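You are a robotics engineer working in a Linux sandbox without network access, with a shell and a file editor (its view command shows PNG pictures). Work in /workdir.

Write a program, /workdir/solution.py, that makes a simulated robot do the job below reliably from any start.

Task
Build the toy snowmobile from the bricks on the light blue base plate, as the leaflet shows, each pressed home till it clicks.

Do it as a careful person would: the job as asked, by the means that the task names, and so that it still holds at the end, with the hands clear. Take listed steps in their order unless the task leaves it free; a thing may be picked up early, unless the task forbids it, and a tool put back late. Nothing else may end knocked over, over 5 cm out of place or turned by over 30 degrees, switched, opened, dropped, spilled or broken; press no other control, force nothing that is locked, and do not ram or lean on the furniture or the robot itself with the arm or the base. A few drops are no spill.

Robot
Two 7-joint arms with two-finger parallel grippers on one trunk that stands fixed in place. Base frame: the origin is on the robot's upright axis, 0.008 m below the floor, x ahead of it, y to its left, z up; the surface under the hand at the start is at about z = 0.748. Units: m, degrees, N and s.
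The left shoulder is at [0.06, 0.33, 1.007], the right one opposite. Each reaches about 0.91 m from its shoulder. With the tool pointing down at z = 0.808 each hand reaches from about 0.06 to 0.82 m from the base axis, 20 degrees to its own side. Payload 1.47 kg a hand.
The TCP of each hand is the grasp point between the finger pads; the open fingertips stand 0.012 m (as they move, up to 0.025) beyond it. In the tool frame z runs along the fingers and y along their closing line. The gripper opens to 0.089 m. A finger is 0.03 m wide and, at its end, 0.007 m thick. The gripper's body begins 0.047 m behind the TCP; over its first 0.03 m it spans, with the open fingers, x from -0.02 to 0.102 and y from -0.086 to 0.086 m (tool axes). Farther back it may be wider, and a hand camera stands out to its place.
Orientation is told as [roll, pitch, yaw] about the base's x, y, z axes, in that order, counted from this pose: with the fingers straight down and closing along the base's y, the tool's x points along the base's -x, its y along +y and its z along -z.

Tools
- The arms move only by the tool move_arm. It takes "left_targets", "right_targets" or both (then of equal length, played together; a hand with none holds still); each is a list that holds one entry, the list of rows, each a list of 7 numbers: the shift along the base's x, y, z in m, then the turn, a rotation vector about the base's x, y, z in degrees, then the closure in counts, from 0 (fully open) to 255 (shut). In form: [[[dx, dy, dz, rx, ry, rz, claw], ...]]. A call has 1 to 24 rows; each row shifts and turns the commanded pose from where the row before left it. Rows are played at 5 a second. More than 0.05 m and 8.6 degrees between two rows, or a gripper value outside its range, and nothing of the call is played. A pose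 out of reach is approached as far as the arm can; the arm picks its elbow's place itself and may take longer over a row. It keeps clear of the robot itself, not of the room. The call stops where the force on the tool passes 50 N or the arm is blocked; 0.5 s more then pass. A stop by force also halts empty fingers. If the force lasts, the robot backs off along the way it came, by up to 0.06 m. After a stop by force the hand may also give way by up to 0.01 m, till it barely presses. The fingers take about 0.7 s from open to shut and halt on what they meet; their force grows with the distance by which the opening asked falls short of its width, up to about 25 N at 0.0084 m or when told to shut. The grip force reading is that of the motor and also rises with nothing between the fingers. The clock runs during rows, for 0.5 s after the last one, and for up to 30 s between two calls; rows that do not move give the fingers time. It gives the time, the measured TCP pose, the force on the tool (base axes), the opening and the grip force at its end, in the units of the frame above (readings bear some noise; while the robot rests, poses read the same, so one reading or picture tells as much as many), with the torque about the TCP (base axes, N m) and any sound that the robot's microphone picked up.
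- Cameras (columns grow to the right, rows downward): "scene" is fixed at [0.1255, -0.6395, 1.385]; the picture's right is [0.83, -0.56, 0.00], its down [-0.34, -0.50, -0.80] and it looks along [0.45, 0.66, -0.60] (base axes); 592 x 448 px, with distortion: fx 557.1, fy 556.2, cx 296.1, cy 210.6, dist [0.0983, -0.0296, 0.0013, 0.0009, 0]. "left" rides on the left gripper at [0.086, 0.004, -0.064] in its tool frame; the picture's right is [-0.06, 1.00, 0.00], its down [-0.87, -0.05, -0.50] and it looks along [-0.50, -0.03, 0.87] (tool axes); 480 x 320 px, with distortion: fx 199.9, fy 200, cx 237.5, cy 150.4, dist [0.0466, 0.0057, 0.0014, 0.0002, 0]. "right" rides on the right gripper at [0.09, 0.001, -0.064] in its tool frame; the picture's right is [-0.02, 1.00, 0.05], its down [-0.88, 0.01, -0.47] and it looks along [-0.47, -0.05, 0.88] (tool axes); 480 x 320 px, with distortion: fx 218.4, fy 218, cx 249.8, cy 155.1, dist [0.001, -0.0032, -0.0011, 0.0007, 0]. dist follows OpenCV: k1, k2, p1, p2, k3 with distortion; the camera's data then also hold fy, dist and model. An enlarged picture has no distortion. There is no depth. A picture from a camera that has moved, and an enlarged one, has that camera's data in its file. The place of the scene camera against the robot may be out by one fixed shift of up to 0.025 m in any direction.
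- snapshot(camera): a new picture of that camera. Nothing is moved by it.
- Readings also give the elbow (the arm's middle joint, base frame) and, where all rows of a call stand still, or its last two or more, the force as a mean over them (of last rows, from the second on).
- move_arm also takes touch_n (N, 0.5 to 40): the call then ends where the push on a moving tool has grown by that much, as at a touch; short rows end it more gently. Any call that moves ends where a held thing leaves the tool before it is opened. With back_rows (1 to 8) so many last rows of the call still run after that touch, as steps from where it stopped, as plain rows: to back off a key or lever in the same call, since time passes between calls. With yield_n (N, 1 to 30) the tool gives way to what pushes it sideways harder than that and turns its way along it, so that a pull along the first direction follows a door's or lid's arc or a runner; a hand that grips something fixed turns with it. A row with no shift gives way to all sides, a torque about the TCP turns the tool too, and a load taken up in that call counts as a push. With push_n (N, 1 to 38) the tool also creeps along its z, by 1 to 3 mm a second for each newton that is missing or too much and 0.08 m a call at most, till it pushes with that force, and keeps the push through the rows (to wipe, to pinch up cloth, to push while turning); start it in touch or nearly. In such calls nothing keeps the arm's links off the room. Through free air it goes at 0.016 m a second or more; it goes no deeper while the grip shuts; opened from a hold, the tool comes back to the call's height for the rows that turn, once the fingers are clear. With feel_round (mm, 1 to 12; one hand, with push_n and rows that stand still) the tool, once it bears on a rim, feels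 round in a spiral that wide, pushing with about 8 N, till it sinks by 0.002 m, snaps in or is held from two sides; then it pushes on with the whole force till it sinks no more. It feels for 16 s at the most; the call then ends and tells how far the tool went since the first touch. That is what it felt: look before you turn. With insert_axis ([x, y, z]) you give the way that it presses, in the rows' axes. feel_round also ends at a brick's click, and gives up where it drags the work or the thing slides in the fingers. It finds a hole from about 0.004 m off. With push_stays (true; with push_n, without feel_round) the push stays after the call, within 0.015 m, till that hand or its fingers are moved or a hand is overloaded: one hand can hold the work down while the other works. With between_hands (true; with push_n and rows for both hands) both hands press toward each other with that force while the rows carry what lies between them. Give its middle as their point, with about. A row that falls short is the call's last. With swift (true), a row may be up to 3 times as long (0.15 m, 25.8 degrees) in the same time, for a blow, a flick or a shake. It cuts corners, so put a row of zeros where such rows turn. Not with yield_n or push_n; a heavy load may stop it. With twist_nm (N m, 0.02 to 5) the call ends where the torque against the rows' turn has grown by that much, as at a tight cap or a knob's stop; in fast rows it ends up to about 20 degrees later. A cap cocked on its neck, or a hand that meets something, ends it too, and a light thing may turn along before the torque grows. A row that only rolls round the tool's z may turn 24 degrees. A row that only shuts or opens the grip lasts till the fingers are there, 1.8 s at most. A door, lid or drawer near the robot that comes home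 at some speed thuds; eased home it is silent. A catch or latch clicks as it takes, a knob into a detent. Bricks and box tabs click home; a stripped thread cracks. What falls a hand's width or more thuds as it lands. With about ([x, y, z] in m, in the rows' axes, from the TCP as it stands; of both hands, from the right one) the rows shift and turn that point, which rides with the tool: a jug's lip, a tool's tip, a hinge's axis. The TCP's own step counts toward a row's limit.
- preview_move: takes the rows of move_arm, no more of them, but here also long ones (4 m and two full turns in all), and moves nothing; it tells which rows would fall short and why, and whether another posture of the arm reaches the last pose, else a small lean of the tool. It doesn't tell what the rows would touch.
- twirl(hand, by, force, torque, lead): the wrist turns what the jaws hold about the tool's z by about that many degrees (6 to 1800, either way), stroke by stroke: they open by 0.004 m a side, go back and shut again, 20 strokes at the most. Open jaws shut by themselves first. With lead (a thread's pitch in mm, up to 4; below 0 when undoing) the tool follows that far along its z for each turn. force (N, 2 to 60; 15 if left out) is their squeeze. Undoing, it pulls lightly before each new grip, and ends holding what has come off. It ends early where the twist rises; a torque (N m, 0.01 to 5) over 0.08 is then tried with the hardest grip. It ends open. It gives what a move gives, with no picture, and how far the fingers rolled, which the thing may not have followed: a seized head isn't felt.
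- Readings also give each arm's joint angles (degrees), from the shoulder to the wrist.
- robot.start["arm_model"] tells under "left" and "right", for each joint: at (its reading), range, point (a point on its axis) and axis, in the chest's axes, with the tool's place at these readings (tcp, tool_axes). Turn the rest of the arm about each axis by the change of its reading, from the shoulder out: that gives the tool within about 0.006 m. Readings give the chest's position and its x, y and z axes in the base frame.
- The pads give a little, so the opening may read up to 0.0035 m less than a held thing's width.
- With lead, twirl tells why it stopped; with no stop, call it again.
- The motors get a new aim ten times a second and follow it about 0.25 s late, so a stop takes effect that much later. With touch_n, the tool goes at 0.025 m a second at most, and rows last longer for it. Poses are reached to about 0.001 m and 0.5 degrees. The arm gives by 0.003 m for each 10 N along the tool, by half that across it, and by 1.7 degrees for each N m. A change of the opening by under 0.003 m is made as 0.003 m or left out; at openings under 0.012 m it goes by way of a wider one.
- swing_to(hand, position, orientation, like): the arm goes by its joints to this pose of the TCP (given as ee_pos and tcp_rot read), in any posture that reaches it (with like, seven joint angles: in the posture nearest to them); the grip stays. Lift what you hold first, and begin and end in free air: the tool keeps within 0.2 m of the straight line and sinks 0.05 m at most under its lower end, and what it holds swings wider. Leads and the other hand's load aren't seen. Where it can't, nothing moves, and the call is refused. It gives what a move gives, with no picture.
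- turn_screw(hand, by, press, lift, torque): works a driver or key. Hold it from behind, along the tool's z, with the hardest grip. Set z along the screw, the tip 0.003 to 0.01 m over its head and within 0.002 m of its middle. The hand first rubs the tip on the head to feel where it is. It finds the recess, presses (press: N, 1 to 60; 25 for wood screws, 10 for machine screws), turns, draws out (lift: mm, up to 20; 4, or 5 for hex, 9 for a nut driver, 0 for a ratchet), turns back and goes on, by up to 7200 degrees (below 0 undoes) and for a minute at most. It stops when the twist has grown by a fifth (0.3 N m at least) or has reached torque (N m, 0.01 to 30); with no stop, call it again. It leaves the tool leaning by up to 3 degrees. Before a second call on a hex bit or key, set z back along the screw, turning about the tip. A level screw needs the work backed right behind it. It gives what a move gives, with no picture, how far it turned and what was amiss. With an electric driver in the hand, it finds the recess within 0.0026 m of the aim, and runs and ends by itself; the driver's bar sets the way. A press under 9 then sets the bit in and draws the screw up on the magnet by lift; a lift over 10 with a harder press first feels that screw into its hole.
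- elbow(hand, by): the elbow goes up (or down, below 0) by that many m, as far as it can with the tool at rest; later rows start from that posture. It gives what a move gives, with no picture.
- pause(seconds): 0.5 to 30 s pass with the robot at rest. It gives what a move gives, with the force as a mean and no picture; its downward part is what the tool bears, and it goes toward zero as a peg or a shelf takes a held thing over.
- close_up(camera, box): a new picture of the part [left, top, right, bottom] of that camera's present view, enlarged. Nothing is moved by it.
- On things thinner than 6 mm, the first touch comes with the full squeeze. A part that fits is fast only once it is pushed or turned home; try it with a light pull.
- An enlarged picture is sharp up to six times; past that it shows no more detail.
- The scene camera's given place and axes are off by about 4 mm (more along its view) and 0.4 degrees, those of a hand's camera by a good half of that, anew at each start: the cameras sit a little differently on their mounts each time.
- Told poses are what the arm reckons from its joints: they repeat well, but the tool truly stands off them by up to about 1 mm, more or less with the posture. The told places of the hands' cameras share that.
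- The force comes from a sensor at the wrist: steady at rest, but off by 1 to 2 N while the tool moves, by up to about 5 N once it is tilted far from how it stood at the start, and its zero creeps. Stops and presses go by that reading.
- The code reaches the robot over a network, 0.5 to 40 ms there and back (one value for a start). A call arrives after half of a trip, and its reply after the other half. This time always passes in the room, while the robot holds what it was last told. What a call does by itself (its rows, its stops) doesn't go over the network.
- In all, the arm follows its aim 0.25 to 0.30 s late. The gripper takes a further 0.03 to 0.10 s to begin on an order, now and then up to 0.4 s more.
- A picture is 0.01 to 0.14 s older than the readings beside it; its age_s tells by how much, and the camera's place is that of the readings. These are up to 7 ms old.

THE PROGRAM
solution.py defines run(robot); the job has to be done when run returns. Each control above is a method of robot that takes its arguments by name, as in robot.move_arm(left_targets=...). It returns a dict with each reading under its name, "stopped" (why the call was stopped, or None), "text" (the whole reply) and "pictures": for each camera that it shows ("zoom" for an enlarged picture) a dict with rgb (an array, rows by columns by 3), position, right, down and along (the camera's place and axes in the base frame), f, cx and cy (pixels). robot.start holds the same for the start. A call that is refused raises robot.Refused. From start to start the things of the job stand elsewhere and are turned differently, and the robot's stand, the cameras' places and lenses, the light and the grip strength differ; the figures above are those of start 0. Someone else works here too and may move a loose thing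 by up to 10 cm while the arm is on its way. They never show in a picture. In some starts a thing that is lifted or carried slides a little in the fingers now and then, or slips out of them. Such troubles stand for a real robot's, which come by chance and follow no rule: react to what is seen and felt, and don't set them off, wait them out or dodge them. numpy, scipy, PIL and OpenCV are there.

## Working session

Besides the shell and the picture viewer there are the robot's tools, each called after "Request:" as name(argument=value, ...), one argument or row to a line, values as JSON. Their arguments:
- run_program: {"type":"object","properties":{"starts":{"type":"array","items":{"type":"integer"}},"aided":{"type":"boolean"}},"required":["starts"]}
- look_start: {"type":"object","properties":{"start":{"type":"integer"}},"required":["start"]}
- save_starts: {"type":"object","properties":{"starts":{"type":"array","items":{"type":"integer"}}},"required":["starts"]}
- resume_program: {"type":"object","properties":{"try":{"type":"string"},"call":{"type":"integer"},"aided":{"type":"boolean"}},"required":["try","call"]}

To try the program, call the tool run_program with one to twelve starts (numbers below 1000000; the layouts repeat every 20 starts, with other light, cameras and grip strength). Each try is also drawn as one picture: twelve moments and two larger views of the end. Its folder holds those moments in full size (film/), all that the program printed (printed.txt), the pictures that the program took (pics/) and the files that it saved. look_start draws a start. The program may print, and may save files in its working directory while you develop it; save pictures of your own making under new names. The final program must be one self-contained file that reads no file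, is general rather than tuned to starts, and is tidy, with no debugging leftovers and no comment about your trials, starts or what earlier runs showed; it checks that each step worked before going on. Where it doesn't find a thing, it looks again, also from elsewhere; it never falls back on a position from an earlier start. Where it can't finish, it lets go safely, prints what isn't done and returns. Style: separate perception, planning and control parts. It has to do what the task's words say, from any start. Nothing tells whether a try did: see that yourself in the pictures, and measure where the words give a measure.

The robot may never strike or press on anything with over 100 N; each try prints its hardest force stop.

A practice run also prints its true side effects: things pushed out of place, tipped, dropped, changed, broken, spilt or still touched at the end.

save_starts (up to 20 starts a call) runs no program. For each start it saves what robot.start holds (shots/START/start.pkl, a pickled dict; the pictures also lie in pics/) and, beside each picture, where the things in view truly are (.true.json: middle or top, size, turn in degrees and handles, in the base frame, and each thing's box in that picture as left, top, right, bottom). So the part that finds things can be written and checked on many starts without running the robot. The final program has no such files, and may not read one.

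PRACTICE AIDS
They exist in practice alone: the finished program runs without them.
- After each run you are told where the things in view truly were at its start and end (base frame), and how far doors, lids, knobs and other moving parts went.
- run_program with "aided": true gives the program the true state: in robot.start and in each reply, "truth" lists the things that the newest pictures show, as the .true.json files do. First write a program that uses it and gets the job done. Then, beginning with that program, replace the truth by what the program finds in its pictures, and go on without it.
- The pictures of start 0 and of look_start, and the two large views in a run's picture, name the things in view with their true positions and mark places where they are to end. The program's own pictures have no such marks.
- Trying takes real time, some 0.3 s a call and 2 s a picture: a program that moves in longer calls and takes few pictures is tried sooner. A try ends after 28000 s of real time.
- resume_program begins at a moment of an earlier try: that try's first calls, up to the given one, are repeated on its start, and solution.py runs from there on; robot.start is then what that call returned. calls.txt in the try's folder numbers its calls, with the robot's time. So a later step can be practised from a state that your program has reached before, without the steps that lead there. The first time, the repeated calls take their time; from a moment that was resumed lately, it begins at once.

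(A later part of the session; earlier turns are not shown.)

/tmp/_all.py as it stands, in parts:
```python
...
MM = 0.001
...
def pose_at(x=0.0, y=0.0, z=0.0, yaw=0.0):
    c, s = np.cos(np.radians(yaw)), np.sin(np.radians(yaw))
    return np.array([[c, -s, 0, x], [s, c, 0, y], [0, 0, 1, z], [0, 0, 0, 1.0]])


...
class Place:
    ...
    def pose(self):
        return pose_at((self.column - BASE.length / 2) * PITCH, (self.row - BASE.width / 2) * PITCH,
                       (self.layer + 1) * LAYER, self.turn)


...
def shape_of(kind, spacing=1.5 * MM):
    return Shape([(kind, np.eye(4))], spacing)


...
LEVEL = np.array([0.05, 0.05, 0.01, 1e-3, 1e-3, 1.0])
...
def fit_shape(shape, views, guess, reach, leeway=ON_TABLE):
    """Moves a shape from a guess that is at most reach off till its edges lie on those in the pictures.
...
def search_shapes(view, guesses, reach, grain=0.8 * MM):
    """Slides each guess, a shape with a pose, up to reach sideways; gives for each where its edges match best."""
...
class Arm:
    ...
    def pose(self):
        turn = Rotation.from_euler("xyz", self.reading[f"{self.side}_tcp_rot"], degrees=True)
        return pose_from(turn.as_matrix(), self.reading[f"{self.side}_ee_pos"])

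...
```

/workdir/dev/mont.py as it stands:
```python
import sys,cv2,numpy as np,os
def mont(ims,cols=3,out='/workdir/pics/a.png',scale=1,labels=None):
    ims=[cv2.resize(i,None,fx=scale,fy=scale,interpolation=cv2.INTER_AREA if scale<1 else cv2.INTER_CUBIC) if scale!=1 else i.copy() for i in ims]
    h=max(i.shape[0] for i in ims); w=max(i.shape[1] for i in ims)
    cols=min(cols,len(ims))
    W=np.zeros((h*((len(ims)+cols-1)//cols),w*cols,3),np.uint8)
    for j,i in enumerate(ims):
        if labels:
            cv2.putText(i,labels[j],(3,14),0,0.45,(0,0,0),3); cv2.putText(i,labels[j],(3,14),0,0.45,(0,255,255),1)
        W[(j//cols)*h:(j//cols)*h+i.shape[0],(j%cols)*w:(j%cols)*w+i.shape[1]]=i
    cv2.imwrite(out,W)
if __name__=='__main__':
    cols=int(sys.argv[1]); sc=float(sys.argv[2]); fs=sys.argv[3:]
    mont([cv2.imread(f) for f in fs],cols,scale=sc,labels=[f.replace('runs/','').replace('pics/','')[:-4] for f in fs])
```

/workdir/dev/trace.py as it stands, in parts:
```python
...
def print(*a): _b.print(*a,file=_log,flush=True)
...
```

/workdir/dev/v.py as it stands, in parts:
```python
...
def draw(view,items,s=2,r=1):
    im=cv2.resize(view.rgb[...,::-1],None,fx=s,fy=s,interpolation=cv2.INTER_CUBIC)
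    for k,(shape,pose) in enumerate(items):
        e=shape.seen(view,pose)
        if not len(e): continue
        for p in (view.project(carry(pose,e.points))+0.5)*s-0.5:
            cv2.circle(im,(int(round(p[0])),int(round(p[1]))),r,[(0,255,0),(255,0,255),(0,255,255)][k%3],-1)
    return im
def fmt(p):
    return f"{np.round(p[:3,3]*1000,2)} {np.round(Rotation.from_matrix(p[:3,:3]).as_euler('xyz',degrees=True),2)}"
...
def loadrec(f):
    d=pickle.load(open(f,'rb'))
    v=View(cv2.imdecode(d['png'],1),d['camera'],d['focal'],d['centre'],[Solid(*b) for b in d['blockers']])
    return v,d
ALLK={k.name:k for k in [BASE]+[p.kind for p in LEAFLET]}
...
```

```bash
cd /workdir && cat > /tmp/a.py <<'E'
exec(open('dev/v.py').read())
ims=[]
for f in ['031_start36/loc041.pkl','031_start36/loc057.pkl','030_start33/loc085.pkl']:
    v,d=loadrec('runs/'+f); sh=shape_of(ALLK[d['parts'][0][0]]); g=d['guesses'][1]
    print(f,fmt(g))
    for r in search_shapes(v,[(sh,x) for x in d['guesses']],d['reach']):
        print('  rough',fmt(r.pose),round(r.support,2),[(round(float(x.support),2),np.round(x.pose[:3,3]*1000,1)) for x in (fit_shape(sh,[v],r.pose,q*MM,LEVEL) for q in (2,1))])
    x=fit_shape(sh,[v],pose_at(.561,.1204,.7422,126),1*MM,LEVEL); print(fmt(x.pose),x.support)
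    ims.append(draw(v,[(sh,d['pose'])],0.9))
cv2.imwrite('pics/a.png',np.hstack(ims[:2]))
E
python3 /tmp/a.py
```

```text
031_start36/loc041.pkl [560.  120.  742.2] [  0.     0.   125.91]
  rough [557.6 125.6 742.2] [  0.     0.   121.91] 0.45 [(0.32, array([557.4, 124.4, 741.6])), (0.27, array([557.8, 125.1, 740.8]))]
  rough [560.  120.  742.2] [  0.     0.   125.91] 0.63 [(0.56, array([561.8, 117.9, 738.1])), (0.56, array([561.8, 117.9, 738.1]))]
  rough [557.6 125.6 742.2] [  0.     0.   129.91] 0.51 [(0.38, array([557.2, 124.6, 742.2])), (0.25, array([558. , 125.1, 741.4]))]
[560.86 119.4  741.96] [ -0.    -0.   126.23] 0.5961676229525158
031_start36/loc057.pkl [560.99 120.37 742.2 ] [  0.     0.   126.09]
  rough [560.99 119.57 742.2 ] [  0.     0.   122.09] 0.46 [(0.65, array([560.6, 119.3, 742.5])), (0.45, array([560.9, 119.5, 742.5]))]
  rough [560.19 119.57 742.2 ] [  0.     0.   126.09] 0.63 [(0.65, array([560.6, 119.3, 742.5])), (0.59, array([561.1, 118.8, 740.9]))]
  rough [556.99 125.17 742.2 ] [  0.     0.   130.09] 0.51 [(0.44, array([558.3, 122.2, 737.7])), (0.25, array([556.6, 125.3, 742.4]))]
[561.51 119.27 741.15] [ -0.     0.   124.67] 0.42954853818870786
030_start33/loc085.pkl [ 624.96 -219.28  765.73] [ -6.56  -6.53 134.82]
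  rough [ 628.16 -214.48  765.73] [ -6.38  -6.7  131.81] 0.2 [(0.25, array([ 628.9, -214.6,  766.9])), (0.25, array([ 628.6, -214.6,  766.6]))]
  rough [ 627.36 -214.48  765.73] [ -6.56  -6.53 134.82] 0.24 [(0.25, array([ 627.4, -214.8,  766.1])), (0.26, array([ 627.4, -214.9,  766.1]))]
  rough [ 620.16 -210.48  765.73] [ -6.73  -6.36 137.82] 0.25 [(0.26, array([ 619.3, -210.6,  764.7])), (0.25, array([ 620.3, -210.4,  765.8]))]
  rough [ 626.56 -215.28  765.73] [ -6.9   -6.18 140.83] 0.32 [(0.27, array([ 626.1, -214.9,  765.3])), (0.26, array([ 625.9, -214.7,  765. ]))]
  rough [ 625.76 -216.88  765.73] [ -7.06  -6.   143.83] 0.34 [(0.33, array([ 626.7, -217.4,  766.5])), (0.32, array([ 626.8, -217.5,  766.9]))]
  rough [ 624.96 -217.68  765.73] [ -7.21  -5.81 146.83] 0.29 [(0.3, array([ 625.7, -217.5,  765.9])), (0.29, array([ 625.3, -217.7,  766.2]))]
  rough [ 624.96 -219.28  765.73] [ -7.36  -5.62 149.84] 0.22 [(0.23, array([ 624.9, -219.4,  765.8])), (0.23, array([ 625. , -219.3,  765.7]))]
  rough [ 622.56 -220.88  765.73] [ -7.5   -5.42 152.84] 0.2 [(0.2, array([ 623.4, -221.4,  767.2])), (0.23, array([ 621.9, -220.9,  764.8]))]
  rough [ 621.76 -221.68  765.73] [ -7.63  -5.22 155.84] 0.17 [(0.25, array([ 622.9, -221.9,  766.9])), (0.25, array([ 622.6, -221.8,  766.7]))]
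  rough [ 629.76 -214.48  765.73] [ -6.67  -3.72 131.66] 0.2 [(0.24, array([ 631.2, -215.6,  767.9])), (0.23, array([ 630.3, -215.1,  766.9]))]
  rough [ 629.76 -213.68  765.73] [ -6.77  -3.55 134.66] 0.24 [(0.26, array([ 630.3, -213.6,  765.9])), (0.27, array([ 630.2, -213.6,  765.9]))]
  rough [ 620.96 -211.28  765.73] [ -6.87  -3.37 137.65] 0.27 [(0.27, array([ 619.4, -210.2,  763.1])), (0.22, array([ 620.7, -211. ,  765.1]))]
  rough [ 628.16 -216.88  765.73] [ -6.96  -3.19 140.65] 0.34 [(0.32, array([ 626.8, -216.8,  764.2])), (0.28, array([ 627.5, -216.5,  765. ]))]
  rough [ 627.36 -217.68  765.73] [ -7.04  -3.01 143.65] 0.37 [(0.38, array([ 625.4, -217.1,  763.2])), (0.32, array([ 627.2, -217.7,  765.8]))]
  rough [ 626.56 -218.48  765.73] [ -7.12  -2.82 146.64] 0.29 [(0.38, array([ 625.6, -217.4,  763.3])), (0.29, array([ 626.3, -218.2,  765.4]))]
  rough [ 624.96 -220.08  765.73] [ -7.18  -2.63 149.63] 0.22 [(0.24, array([ 625.1, -220.3,  765.7])), (0.23, array([ 624.9, -220.2,  765.6]))]
  rough [ 624.16 -221.68  765.73] [ -7.25  -2.44 152.63] 0.19 [(0.24, array([ 624.8, -222.5,  767.7])), (0.22, array([ 624.9, -222.2,  767.1]))]
  rough [ 625.76 -224.08  765.73] [ -7.3   -2.25 155.62] 0.18 [(0.26, array([ 625., -224.,  765.])), (0.22, array([ 625.7, -223.9,  765.7]))]
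  rough [ 632.16 -216.08  765.73] [ -6.98  -0.75 131.49] 0.2 [(0.27, array([ 632.2, -215.7,  765.6])), (0.27, array([ 632. , -215.8,  765.3]))]
  rough [ 630.56 -215.28  765.73] [ -7.    -0.57 134.48] 0.24 [(0.27, array([ 629.5, -215. ,  764.2])), (0.27, array([ 629.5, -214.3,  763.7]))]
  rough [ 629.76 -217.68  765.73] [ -7.02  -0.39 137.48] 0.28 [(0.35, array([ 627.2, -216.6,  762.4])), (0.31, array([ 628.5, -216.9,  764.4]))]
  rough [ 629.76 -218.48  765.73] [ -7.03  -0.2  140.47] 0.37 [(0.35, array([ 626.2, -216.4,  761.2])), (0.32, array([ 630.2, -219.1,  766.3]))]
  rough [ 628.96 -218.48  765.73] [ -7.03  -0.02 143.46] 0.41 [(0.44, array([ 626.3, -217.9,  763. ])), (0.33, array([ 629.2, -219.3,  766.5]))]
  rough [ 628.96 -220.08  765.73] [ -7.03   0.17 146.45] 0.33 [(0.38, array([ 627.5, -218.7,  763.1])), (0.28, array([ 628.6, -220.3,  765.4]))]
  rough [ 627.36 -220.88  765.73] [ -7.02   0.35 149.45] 0.23 [(0.29, array([ 627. , -220.3,  764.7])), (0.27, array([ 627.9, -221.1,  766.3]))]
  rough [ 626.56 -222.48  765.73] [ -7.01   0.54 152.44] 0.18 [(0.24, array([ 626.7, -222.1,  765.7])), (0.24, array([ 627.1, -222.5,  766.6]))]
  rough [ 624.96 -224.08  765.73] [ -6.99   0.72 155.43] 0.17 [(0.22, array([ 624.8, -224. ,  765.6])), (0.24, array([ 624.9, -224.3,  765.8]))]
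  rough [ 632.16 -216.88  765.73] [ -7.3    2.22 131.3 ] 0.21 [(0.27, array([ 631.8, -216.4,  764.7])), (0.24, array([ 632. , -216.6,  765.4]))]
  rough [ 632.96 -216.08  765.73] [ -7.24   2.41 134.29] 0.24 [(0.26, array([ 632.4, -215.7,  764.4])), (0.26, array([ 632.5, -215.7,  764.5]))]
  rough [ 630.56 -218.48  765.73] [ -7.18   2.6  137.29] 0.28 [(0.35, array([ 627.9, -217.4,  761.9])), (0.3, array([ 630. , -217.9,  764.9]))]
  rough [ 630.56 -219.28  765.73] [ -7.11   2.79 140.28] 0.39 [(0.33, array([ 630.4, -219.4,  765.5])), (0.32, array([ 630.7, -219.4,  766.2]))]
  rough [ 630.56 -220.08  765.73] [ -7.04   2.98 143.28] 0.42 [(0.35, array([ 629.6, -219.9,  764.7])), (0.34, array([ 630.1, -220.1,  765.8]))]
  rough [ 629.76 -220.08  765.73] [ -6.96   3.16 146.27] 0.37 [(0.38, array([ 628.8, -219.4,  764. ])), (0.32, array([ 630. , -220.1,  765.9]))]
  rough [ 628.16 -220.88  765.73] [ -6.87   3.34 149.27] 0.23 [(0.25, array([ 627.9, -220.9,  765.9])), (0.26, array([ 628.6, -221.2,  766.8]))]
  rough [ 628.16 -223.28  765.73] [ -6.78   3.52 152.26] 0.17 [(0.23, array([ 628.1, -223. ,  766.5])), (0.23, array([ 628.1, -223.4,  766.2]))]
  rough [ 626.56 -224.08  765.73] [ -6.68   3.69 155.26] 0.16 [(0.26, array([ 627.5, -224.3,  767.5])), (0.25, array([ 627.5, -224.4,  767.4]))]
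  rough [ 632.96 -216.88  765.73] [ -7.63   5.19 131.09] 0.2 [(0.26, array([ 633.8, -216.8,  766.9])), (0.26, array([ 633.7, -216.9,  766.7]))]
  rough [ 633.76 -216.88  765.73] [ -7.5    5.39 134.08] 0.23 [(0.27, array([ 635.3, -218. ,  768.7])), (0.25, array([ 634.3, -216.8,  766.1]))]
  rough [ 618.56 -209.68  765.73] [ -7.36   5.59 137.09] 0.27 [(0.29, array([ 617.2, -208.9,  763.8])), (0.26, array([ 618.2, -209.7,  765.7]))]
  rough [ 631.36 -220.08  765.73] [ -7.21   5.78 140.09] 0.32 [(0.33, array([ 630.6, -219.7,  764.6])), (0.33, array([ 630.9, -219.7,  765.1]))]
  rough [ 631.36 -220.88  765.73] [ -7.06   5.97 143.09] 0.39 [(0.36, array([ 629.7, -220.1,  764. ])), (0.35, array([ 630.7, -220.7,  764.9]))]
  rough [ 631.36 -220.88  765.73] [ -6.9    6.15 146.09] 0.38 [(0.36, array([ 630.1, -220.3,  764.4])), (0.34, array([ 632. , -221.3,  766.7]))]
  rough [ 631.36 -221.68  765.73] [ -6.74   6.33 149.1 ] 0.25 [(0.28, array([ 631.4, -221.5,  765.2])), (0.28, array([ 631.7, -221.8,  765.9]))]
  rough [ 628.96 -222.48  765.73] [ -6.56   6.5  152.1 ] 0.14 [(0.26, array([ 628.6, -222.5,  766. ])), (0.25, array([ 629.1, -222.7,  766.7]))]
  rough [ 627.36 -224.08  765.73] [ -6.39   6.66 155.11] 0.16 [(0.24, array([ 628.1, -224.7,  767.4])), (0.24, array([ 628.1, -224.7,  767.5]))]
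  rough [ 628.16 -214.48  765.73] [  0.6   -5.98 131.42] 0.18 [(0.22, array([ 628.4, -214.8,  766. ])), (0.23, array([ 628. , -214.6,  765.5]))]
  rough [ 627.36 -216.08  765.73] [  0.44  -6.   134.43] 0.22 [(0.27, array([ 627.4, -216.4,  766.7])), (0.25, array([ 627.7, -216.1,  766.5]))]
  rough [ 625.76 -216.88  765.73] [  0.28  -6.01 137.44] 0.28 [(0.29, array([ 625.9, -217. ,  765.9])), (0.29, array([ 625.9, -217.1,  765.9]))]
  rough [ 624.96 -217.68  765.73] [  0.12  -6.02 140.45] 0.33 [(0.3, array([ 624.6, -217.7,  765.7])), (0.31, array([ 625.2, -218. ,  766.3]))]
  rough [ 624.16 -218.48  765.73] [ -0.03  -6.02 143.46] 0.36 [(0.37, array([ 621.8, -216.9,  761.9])), (0.35, array([ 623.2, -217.7,  763.9]))]
  rough [ 623.36 -219.28  765.73] [ -0.19  -6.01 146.48] 0.3 [(0.38, array([ 622.9, -218.2,  764. ])), (0.35, array([ 623.7, -219. ,  766.3]))]
  rough [ 622.56 -220.88  765.73] [ -0.35  -6.   149.49] 0.26 [(0.27, array([ 623.2, -221.4,  766.8])), (0.27, array([ 623.1, -221.4,  766.6]))]
  rough [ 621.76 -221.68  765.73] [ -0.51  -5.99 152.5 ] 0.22 [(0.26, array([ 623.3, -222.3,  767.5])), (0.26, array([ 622.4, -221.9,  766.5]))]
  rough [ 620.96 -223.28  765.73] [ -0.67  -5.97 155.51] 0.2 [(0.27, array([ 620.8, -223.2,  765.3])), (0.27, array([ 620.8, -223.2,  765.3]))]
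  rough [ 628.16 -214.48  765.73] [  0.28  -3.   131.45] 0.19 [(0.25, array([ 628.9, -214.2,  765.9])), (0.24, array([ 628. , -214.4,  765.4]))]
  rough [ 628.96 -216.88  765.73] [  0.2   -3.01 134.45] 0.21 [(0.27, array([ 629. , -217. ,  766.1])), (0.28, array([ 629. , -217.1,  766.3]))]
  rough [ 626.56 -217.68  765.73] [  0.13  -3.01 137.46] 0.26 [(0.29, array([ 625.5, -217.5,  764.6])), (0.29, array([ 627. , -217.9,  766.3]))]
  rough [ 626.56 -218.48  765.73] [  0.05  -3.02 140.46] 0.33 [(0.38, array([ 624.8, -218.6,  764. ])), (0.31, array([ 625.5, -218. ,  764.7]))]
  rough [ 625.76 -219.28  765.73] [ -0.03  -3.02 143.46] 0.37 [(0.49, array([ 623.6, -218.5,  762.1])), (0.38, array([ 625.5, -219.2,  765.1]))]
  rough [ 625.76 -220.08  765.73] [ -0.11  -3.01 146.46] 0.32 [(0.49, array([ 623.6, -218.5,  762.2])), (0.34, array([ 625.3, -219.8,  764.9]))]
  rough [ 624.16 -221.68  765.73] [ -0.19  -3.01 149.47] 0.25 [(0.29, array([ 624.1, -221.6,  765.1])), (0.29, array([ 624.3, -221.7,  765.5]))]
  rough [ 623.36 -222.48  765.73] [ -0.27  -3.   152.47] 0.21 [(0.28, array([ 625. , -222.9,  767.8])), (0.27, array([ 624.8, -223.2,  768. ]))]
  rough [ 623.36 -224.08  765.73] [ -0.35  -2.99 155.47] 0.19 [(0.26, array([ 624.6, -224.7,  767.4])), (0.26, array([ 624.5, -224.6,  767. ]))]
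  rough [ 633.76 -216.08  765.73] [ -0.03  -0.02 131.46] 0.18 [(0.27, array([ 633.9, -216.8,  766.1])), (0.22, array([ 634.1, -216.4,  766. ]))]
  rough [ 629.76 -216.88  765.73] [ -0.03  -0.02 134.46] 0.2 [(0.25, array([ 629.6, -216.9,  765.1])), (0.24, array([ 629.7, -217. ,  765.4]))]
  rough [ 628.16 -219.28  765.73] [ -0.03  -0.02 137.46] 0.24 [(0.32, array([ 625.9, -217.7,  761.6])), (0.3, array([ 627.5, -218.6,  764.6]))]
  rough [ 628.16 -220.08  765.73] [ -0.03  -0.02 140.46] 0.35 [(0.41, array([ 624.4, -218.6,  760.7])), (0.32, array([ 626.7, -219.2,  763.6]))]
  rough [ 627.36 -220.88  765.73] [ -0.03  -0.02 143.46] 0.4 [(0.54, array([ 624.3, -219. ,  761.1])), (0.55, array([ 624.9, -219.4,  761.8]))]
  rough [ 627.36 -220.88  765.73] [ -0.03  -0.02 146.46] 0.36 [(0.54, array([ 624.3, -219. ,  761.1])), (0.33, array([ 627.3, -220.9,  765.1]))]
  rough [ 627.36 -223.28  765.73] [ -0.04  -0.01 149.46] 0.27 [(0.3, array([ 625.8, -222. ,  764.1])), (0.29, array([ 626.6, -222.4,  764.9]))]
  rough [ 624.96 -224.08  765.73] [ -0.04  -0.01 152.46] 0.21 [(0.28, array([ 625.7, -223.8,  765.8])), (0.26, array([ 624.9, -223.6,  765.2]))]
  rough [ 624.96 -224.88  765.73] [ -0.04  -0.01 155.46] 0.2 [(0.25, array([ 625.1, -225.6,  766.3])), (0.27, array([ 625.8, -225.3,  766.9]))]
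  rough [ 631.36 -217.68  765.73] [ -0.34   2.95 131.45] 0.18 [(0.28, array([ 631.2, -217.7,  765.6])), (0.29, array([ 631.2, -217.8,  765.7]))]
  rough [ 630.56 -218.48  765.73] [ -0.27   2.97 134.45] 0.21 [(0.29, array([ 629.3, -218. ,  764.5])), (0.26, array([ 630.5, -218.4,  765.8]))]
  rough [ 634.56 -226.48  765.73] [ -0.19   2.97 137.45] 0.26 [(0.23, array([ 633.6, -225.8,  763.8])), (0.23, array([ 633.9, -226.1,  764.7]))]
  rough [ 628.96 -220.88  765.73] [ -0.11   2.98 140.46] 0.37 [(0.38, array([ 626.3, -219.9,  761.7])), (0.33, array([ 628.1, -220.2,  764. ]))]
  rough [ 628.96 -221.68  765.73] [ -0.03   2.98 143.46] 0.45 [(0.48, array([ 625.6, -219.8,  760.9])), (0.34, array([ 628.8, -221.6,  765.7]))]
  rough [ 628.96 -221.68  765.73] [  0.04   2.98 146.46] 0.41 [(0.43, array([ 626.1, -220.1,  762.1])), (0.32, array([ 629.3, -222.1,  766.9]))]
  rough [ 627.36 -223.28  765.73] [  0.12   2.98 149.46] 0.31 [(0.32, array([ 625.8, -222.1,  763.5])), (0.31, array([ 626.8, -222.7,  764.8]))]
  rough [ 626.56 -224.88  765.73] [  0.2    2.98 152.47] 0.22 [(0.26, array([ 625.6, -224.2,  764.1])), (0.26, array([ 626.3, -224.7,  765.1]))]
  rough [ 626.56 -225.68  765.73] [  0.28   2.97 155.47] 0.21 [(0.27, array([ 626.3, -225.6,  765.5])), (0.26, array([ 626.4, -225.6,  765.6]))]
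  rough [ 631.36 -218.48  765.73] [ -0.66   5.93 131.41] 0.16 [(0.28, array([ 631.8, -218.7,  766.4])), (0.29, array([ 631.7, -218.7,  766.3]))]
  rough [ 631.36 -218.48  765.73] [ -0.5    5.95 134.42] 0.18 [(0.24, array([ 631.9, -218.2,  766.7])), (0.22, array([ 631.5, -218.5,  766.2]))]
  rough [ 634.56 -228.08  765.73] [ -0.35   5.97 137.44] 0.24 [(0.23, array([ 634.3, -227.7,  765.6])), (0.22, array([ 634.7, -228.1,  765.8]))]
  rough [ 629.76 -222.48  765.73] [ -0.19   5.98 140.45] 0.34 [(0.41, array([ 628.2, -222.1,  763.4])), (0.33, array([ 629.2, -222.5,  765.5]))]
  rough [ 629.76 -222.48  765.73] [ -0.03   5.98 143.46] 0.39 [(0.38, array([ 628.6, -221.7,  763.9])), (0.4, array([ 629. , -221.8,  764.4]))]
  rough [ 629.76 -222.48  765.73] [  0.12   5.98 146.47] 0.38 [(0.4, array([ 629. , -221.8,  764.9])), (0.37, array([ 629.5, -222.1,  765.7]))]
  rough [ 628.96 -224.08  765.73] [  0.28   5.98 149.48] 0.3 [(0.29, array([ 627.2, -222.7,  762.5])), (0.28, array([ 627.9, -223.5,  764.7]))]
  rough [ 628.96 -225.68  765.73] [  0.44   5.96 152.49] 0.2 [(0.24, array([ 628.6, -225.7,  765.3])), (0.24, array([ 628.3, -225.4,  764.4]))]
  rough [ 627.36 -226.48  765.73] [  0.59   5.95 155.5 ] 0.2 [(0.26, array([ 626.6, -226.4,  764.8])), (0.25, array([ 626.8, -226.5,  765.1]))]
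  rough [ 626.56 -215.28  765.73] [  7.57  -5.23 131.09] 0.17 [(0.23, array([ 626.8, -215.4,  766.1])), (0.23, array([ 626.8, -215.4,  766.1]))]
  rough [ 626.56 -217.68  765.73] [  7.43  -5.43 134.09] 0.21 [(0.23, array([ 626.9, -217.6,  766.5])), (0.21, array([ 626.5, -217.7,  765.8]))]
  rough [ 624.96 -219.28  765.73] [  7.29  -5.63 137.09] 0.22 [(0.24, array([ 623.8, -218.5,  764.1])), (0.23, array([ 625. , -219.2,  765.7]))]
  rough [ 623.36 -220.08  765.73] [  7.15  -5.82 140.09] 0.3 [(0.29, array([ 623.4, -220.3,  765.8])), (0.28, array([ 623. , -220.1,  765.5]))]
  rough [ 622.56 -220.88  765.73] [  6.99  -6.   143.1 ] 0.34 [(0.35, array([ 621.7, -219.9,  763.7])), (0.3, array([ 623. , -221.2,  766.7]))]
  rough [ 615.36 -216.08  765.73] [  6.83  -6.18 146.1 ] 0.32 [(0.31, array([ 616.3, -216.1,  766.1])), (0.28, array([ 616.3, -216.7,  767.1]))]
  rough [ 615.36 -216.88  765.73] [  6.66  -6.36 149.11] 0.25 [(0.25, array([ 615. , -216.3,  764.7])), (0.26, array([ 614.8, -216.8,  764.6]))]
  rough [ 621.76 -223.28  765.73] [  6.49  -6.52 152.11] 0.19 [(0.25, array([ 621.6, -223.1,  765. ])), (0.26, array([ 621.9, -223.4,  765.7]))]
  rough [ 620.96 -225.68  765.73] [  6.31  -6.68 155.12] 0.19 [(0.26, array([ 621. , -226. ,  766.9])), (0.23, array([ 620.7, -225.8,  765.7]))]
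  rough [ 629.76 -218.48  765.73] [  7.24  -2.26 131.3 ] 0.18 [(0.25, array([ 630. , -218.3,  765. ])), (0.25, array([ 629.7, -218.3,  765.4]))]
  rough [ 628.16 -219.28  765.73] [  7.18  -2.45 134.3 ] 0.19 [(0.24, array([ 628.3, -219.1,  766.3])), (0.24, array([ 628.2, -219.2,  766.1]))]
  rough [ 625.76 -220.08  765.73] [  7.12  -2.64 137.29] 0.22 [(0.26, array([ 625.2, -219.6,  764.7])), (0.25, array([ 625.8, -220. ,  765.1]))]
  rough [ 624.16 -220.88  765.73] [  7.05  -2.83 140.28] 0.3 [(0.41, array([ 622.5, -220.3,  762.6])), (0.28, array([ 623.9, -220.9,  765.2]))]
  rough [ 624.16 -221.68  765.73] [  6.97  -3.01 143.28] 0.36 [(0.41, array([ 622.4, -220.2,  762.5])), (0.38, array([ 623.1, -220.9,  763.6]))]
  rough [ 616.16 -216.08  765.73] [  6.89  -3.19 146.27] 0.32 [(0.29, array([ 615.8, -215.4,  763.8])), (0.27, array([ 616.6, -216.1,  765.4]))]
  rough [ 615.36 -217.68  765.73] [  6.8   -3.37 149.27] 0.25 [(0.26, array([ 614.8, -217.2,  764. ])), (0.26, array([ 615.1, -217.2,  764.7]))]
  rough [ 621.76 -224.08  765.73] [  6.71  -3.54 152.27] 0.2 [(0.27, array([ 622.5, -224.2,  766.8])), (0.26, array([ 622.2, -223.9,  766.3]))]
  rough [ 622.56 -224.88  765.73] [  6.61  -3.71 155.27] 0.19 [(0.24, array([ 623. , -225.4,  767.3])), (0.23, array([ 622.5, -225.2,  765.7]))]
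  rough [ 631.36 -217.68  765.73] [  6.92   0.71 131.49] 0.19 [(0.24, array([ 631.6, -218.1,  766. ])), (0.25, array([ 631.1, -217.6,  765.3]))]
  rough [ 628.96 -218.48  765.73] [  6.94   0.53 134.48] 0.18 [(0.25, array([ 629.8, -219.4,  767.6])), (0.24, array([ 629.7, -218.8,  767.1]))]
  rough [ 625.76 -220.88  765.73] [  6.96   0.35 137.48] 0.2 [(0.25, array([ 625. , -220.3,  763.9])), (0.24, array([ 626.4, -221.1,  766.7]))]
  rough [ 625.76 -222.48  765.73] [  6.96   0.16 140.47] 0.32 [(0.46, array([ 623.6, -221. ,  762.2])), (0.29, array([ 626.1, -222.8,  766.3]))]
  rough [ 626.56 -223.28  765.73] [  6.97  -0.02 143.46] 0.37 [(0.42, array([ 624.3, -221.5,  762. ])), (0.39, array([ 624.9, -222. ,  762.9]))]
  rough [ 626.56 -223.28  765.73] [  6.96  -0.2  146.45] 0.35 [(0.34, array([ 626.7, -223. ,  765.2])), (0.32, array([ 626.7, -223.7,  766.4]))]
  rough [ 625.76 -224.08  765.73] [  6.95  -0.38 149.45] 0.27 [(0.35, array([ 622.6, -221.8,  761.2])), (0.27, array([ 625.5, -224.1,  765.4]))]
  rough [ 624.96 -225.68  765.73] [  6.94  -0.56 152.44] 0.2 [(0.27, array([ 623.3, -224.3,  763.7])), (0.25, array([ 624.6, -225.3,  765.5]))]
  rough [ 623.36 -226.48  765.73] [  6.91  -0.74 155.43] 0.21 [(0.26, array([ 623.1, -226.2,  765. ])), (0.26, array([ 623.3, -226.2,  765.2]))]
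  rough [ 632.16 -218.48  765.73] [  6.62   3.68 131.66] 0.17 [(0.23, array([ 631.8, -218.7,  765.8])), (0.23, array([ 632.1, -218.5,  766. ]))]
  rough [ 628.96 -218.48  765.73] [  6.71   3.51 134.65] 0.18 [(0.25, array([ 629.1, -218.7,  766.3])), (0.25, array([ 629.2, -218.4,  765.9]))]
  rough [ 627.36 -223.28  765.73] [  6.81   3.33 137.65] 0.21 [(0.27, array([ 626.9, -222.8,  764.4])), (0.24, array([ 627.6, -223.2,  766. ]))]
  rough [ 626.56 -223.28  765.73] [  6.89   3.16 140.65] 0.34 [(0.42, array([ 624.7, -221.8,  762.4])), (0.35, array([ 626.1, -223.3,  765.5]))]
  rough [ 626.56 -224.08  765.73] [  6.97   2.98 143.64] 0.4 [(0.41, array([ 624.9, -222. ,  762.5])), (0.34, array([ 626.5, -224. ,  765.7]))]
  rough [ 627.36 -224.08  765.73] [  7.05   2.79 146.64] 0.38 [(0.38, array([ 626.6, -222.9,  764.4])), (0.32, array([ 627. , -223.9,  765.6]))]
  rough [ 626.56 -224.88  765.73] [  7.11   2.61 149.63] 0.32 [(0.32, array([ 625. , -223.4,  763.7])), (0.28, array([ 626.1, -224.5,  765.5]))]
  rough [ 625.76 -226.48  765.73] [  7.18   2.42 152.63] 0.23 [(0.26, array([ 624.8, -226.3,  765.1])), (0.27, array([ 625.4, -226.7,  765.9]))]
  rough [ 624.96 -228.08  765.73] [  7.23   2.23 155.62] 0.22 [(0.24, array([ 624.6, -228.3,  765.7])), (0.25, array([ 625.2, -228.4,  766.3]))]
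  rough [ 632.96 -219.28  765.73] [  6.32   6.65 131.8 ] 0.18 [(0.26, array([ 632.6, -219.1,  766.2])), (0.25, array([ 632.7, -219. ,  765.5]))]
  rough [ 628.96 -218.48  765.73] [  6.5    6.49 134.81] 0.15 [(0.26, array([ 629.2, -218.9,  766.3])), (0.25, array([ 629.3, -218.8,  766.4]))]
  rough [ 628.96 -224.88  765.73] [  6.67   6.32 137.82] 0.21 [(0.26, array([ 629.1, -225.1,  766.5])), (0.26, array([ 629.1, -224.8,  765.6]))]
  rough [ 628.16 -224.88  765.73] [  6.83   6.15 140.82] 0.33 [(0.38, array([ 627.9, -224.7,  765.9])), (0.37, array([ 628.2, -224.9,  765.9]))]
  rough [ 628.16 -224.08  765.73] [  6.99   5.97 143.82] 0.38 [(0.39, array([ 627.5, -223.5,  764.6])), (0.39, array([ 627.5, -223.5,  764.5]))]
  rough [ 628.16 -224.08  765.73] [  7.14   5.78 146.83] 0.35 [(0.39, array([ 627.5, -223.5,  764.8])), (0.33, array([ 628.2, -223.6,  765.7]))]
  rough [ 627.36 -224.88  765.73] [  7.29   5.59 149.83] 0.28 [(0.31, array([ 627.1, -224.7,  765.6])), (0.3, array([ 627.4, -224.7,  765.9]))]
  rough [ 627.36 -226.48  765.73] [  7.43   5.4  152.83] 0.22 [(0.25, array([ 626.8, -226. ,  765. ])), (0.27, array([ 627.2, -226.1,  765.1]))]
  rough [ 625.76 -228.08  765.73] [  7.56   5.2  155.83] 0.21 [(0.24, array([ 626.5, -228.1,  766.6])), (0.23, array([ 625.8, -228.2,  765.7]))]
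[561.  120.4 742.2] [  0.   0. 126.] 0.0
```

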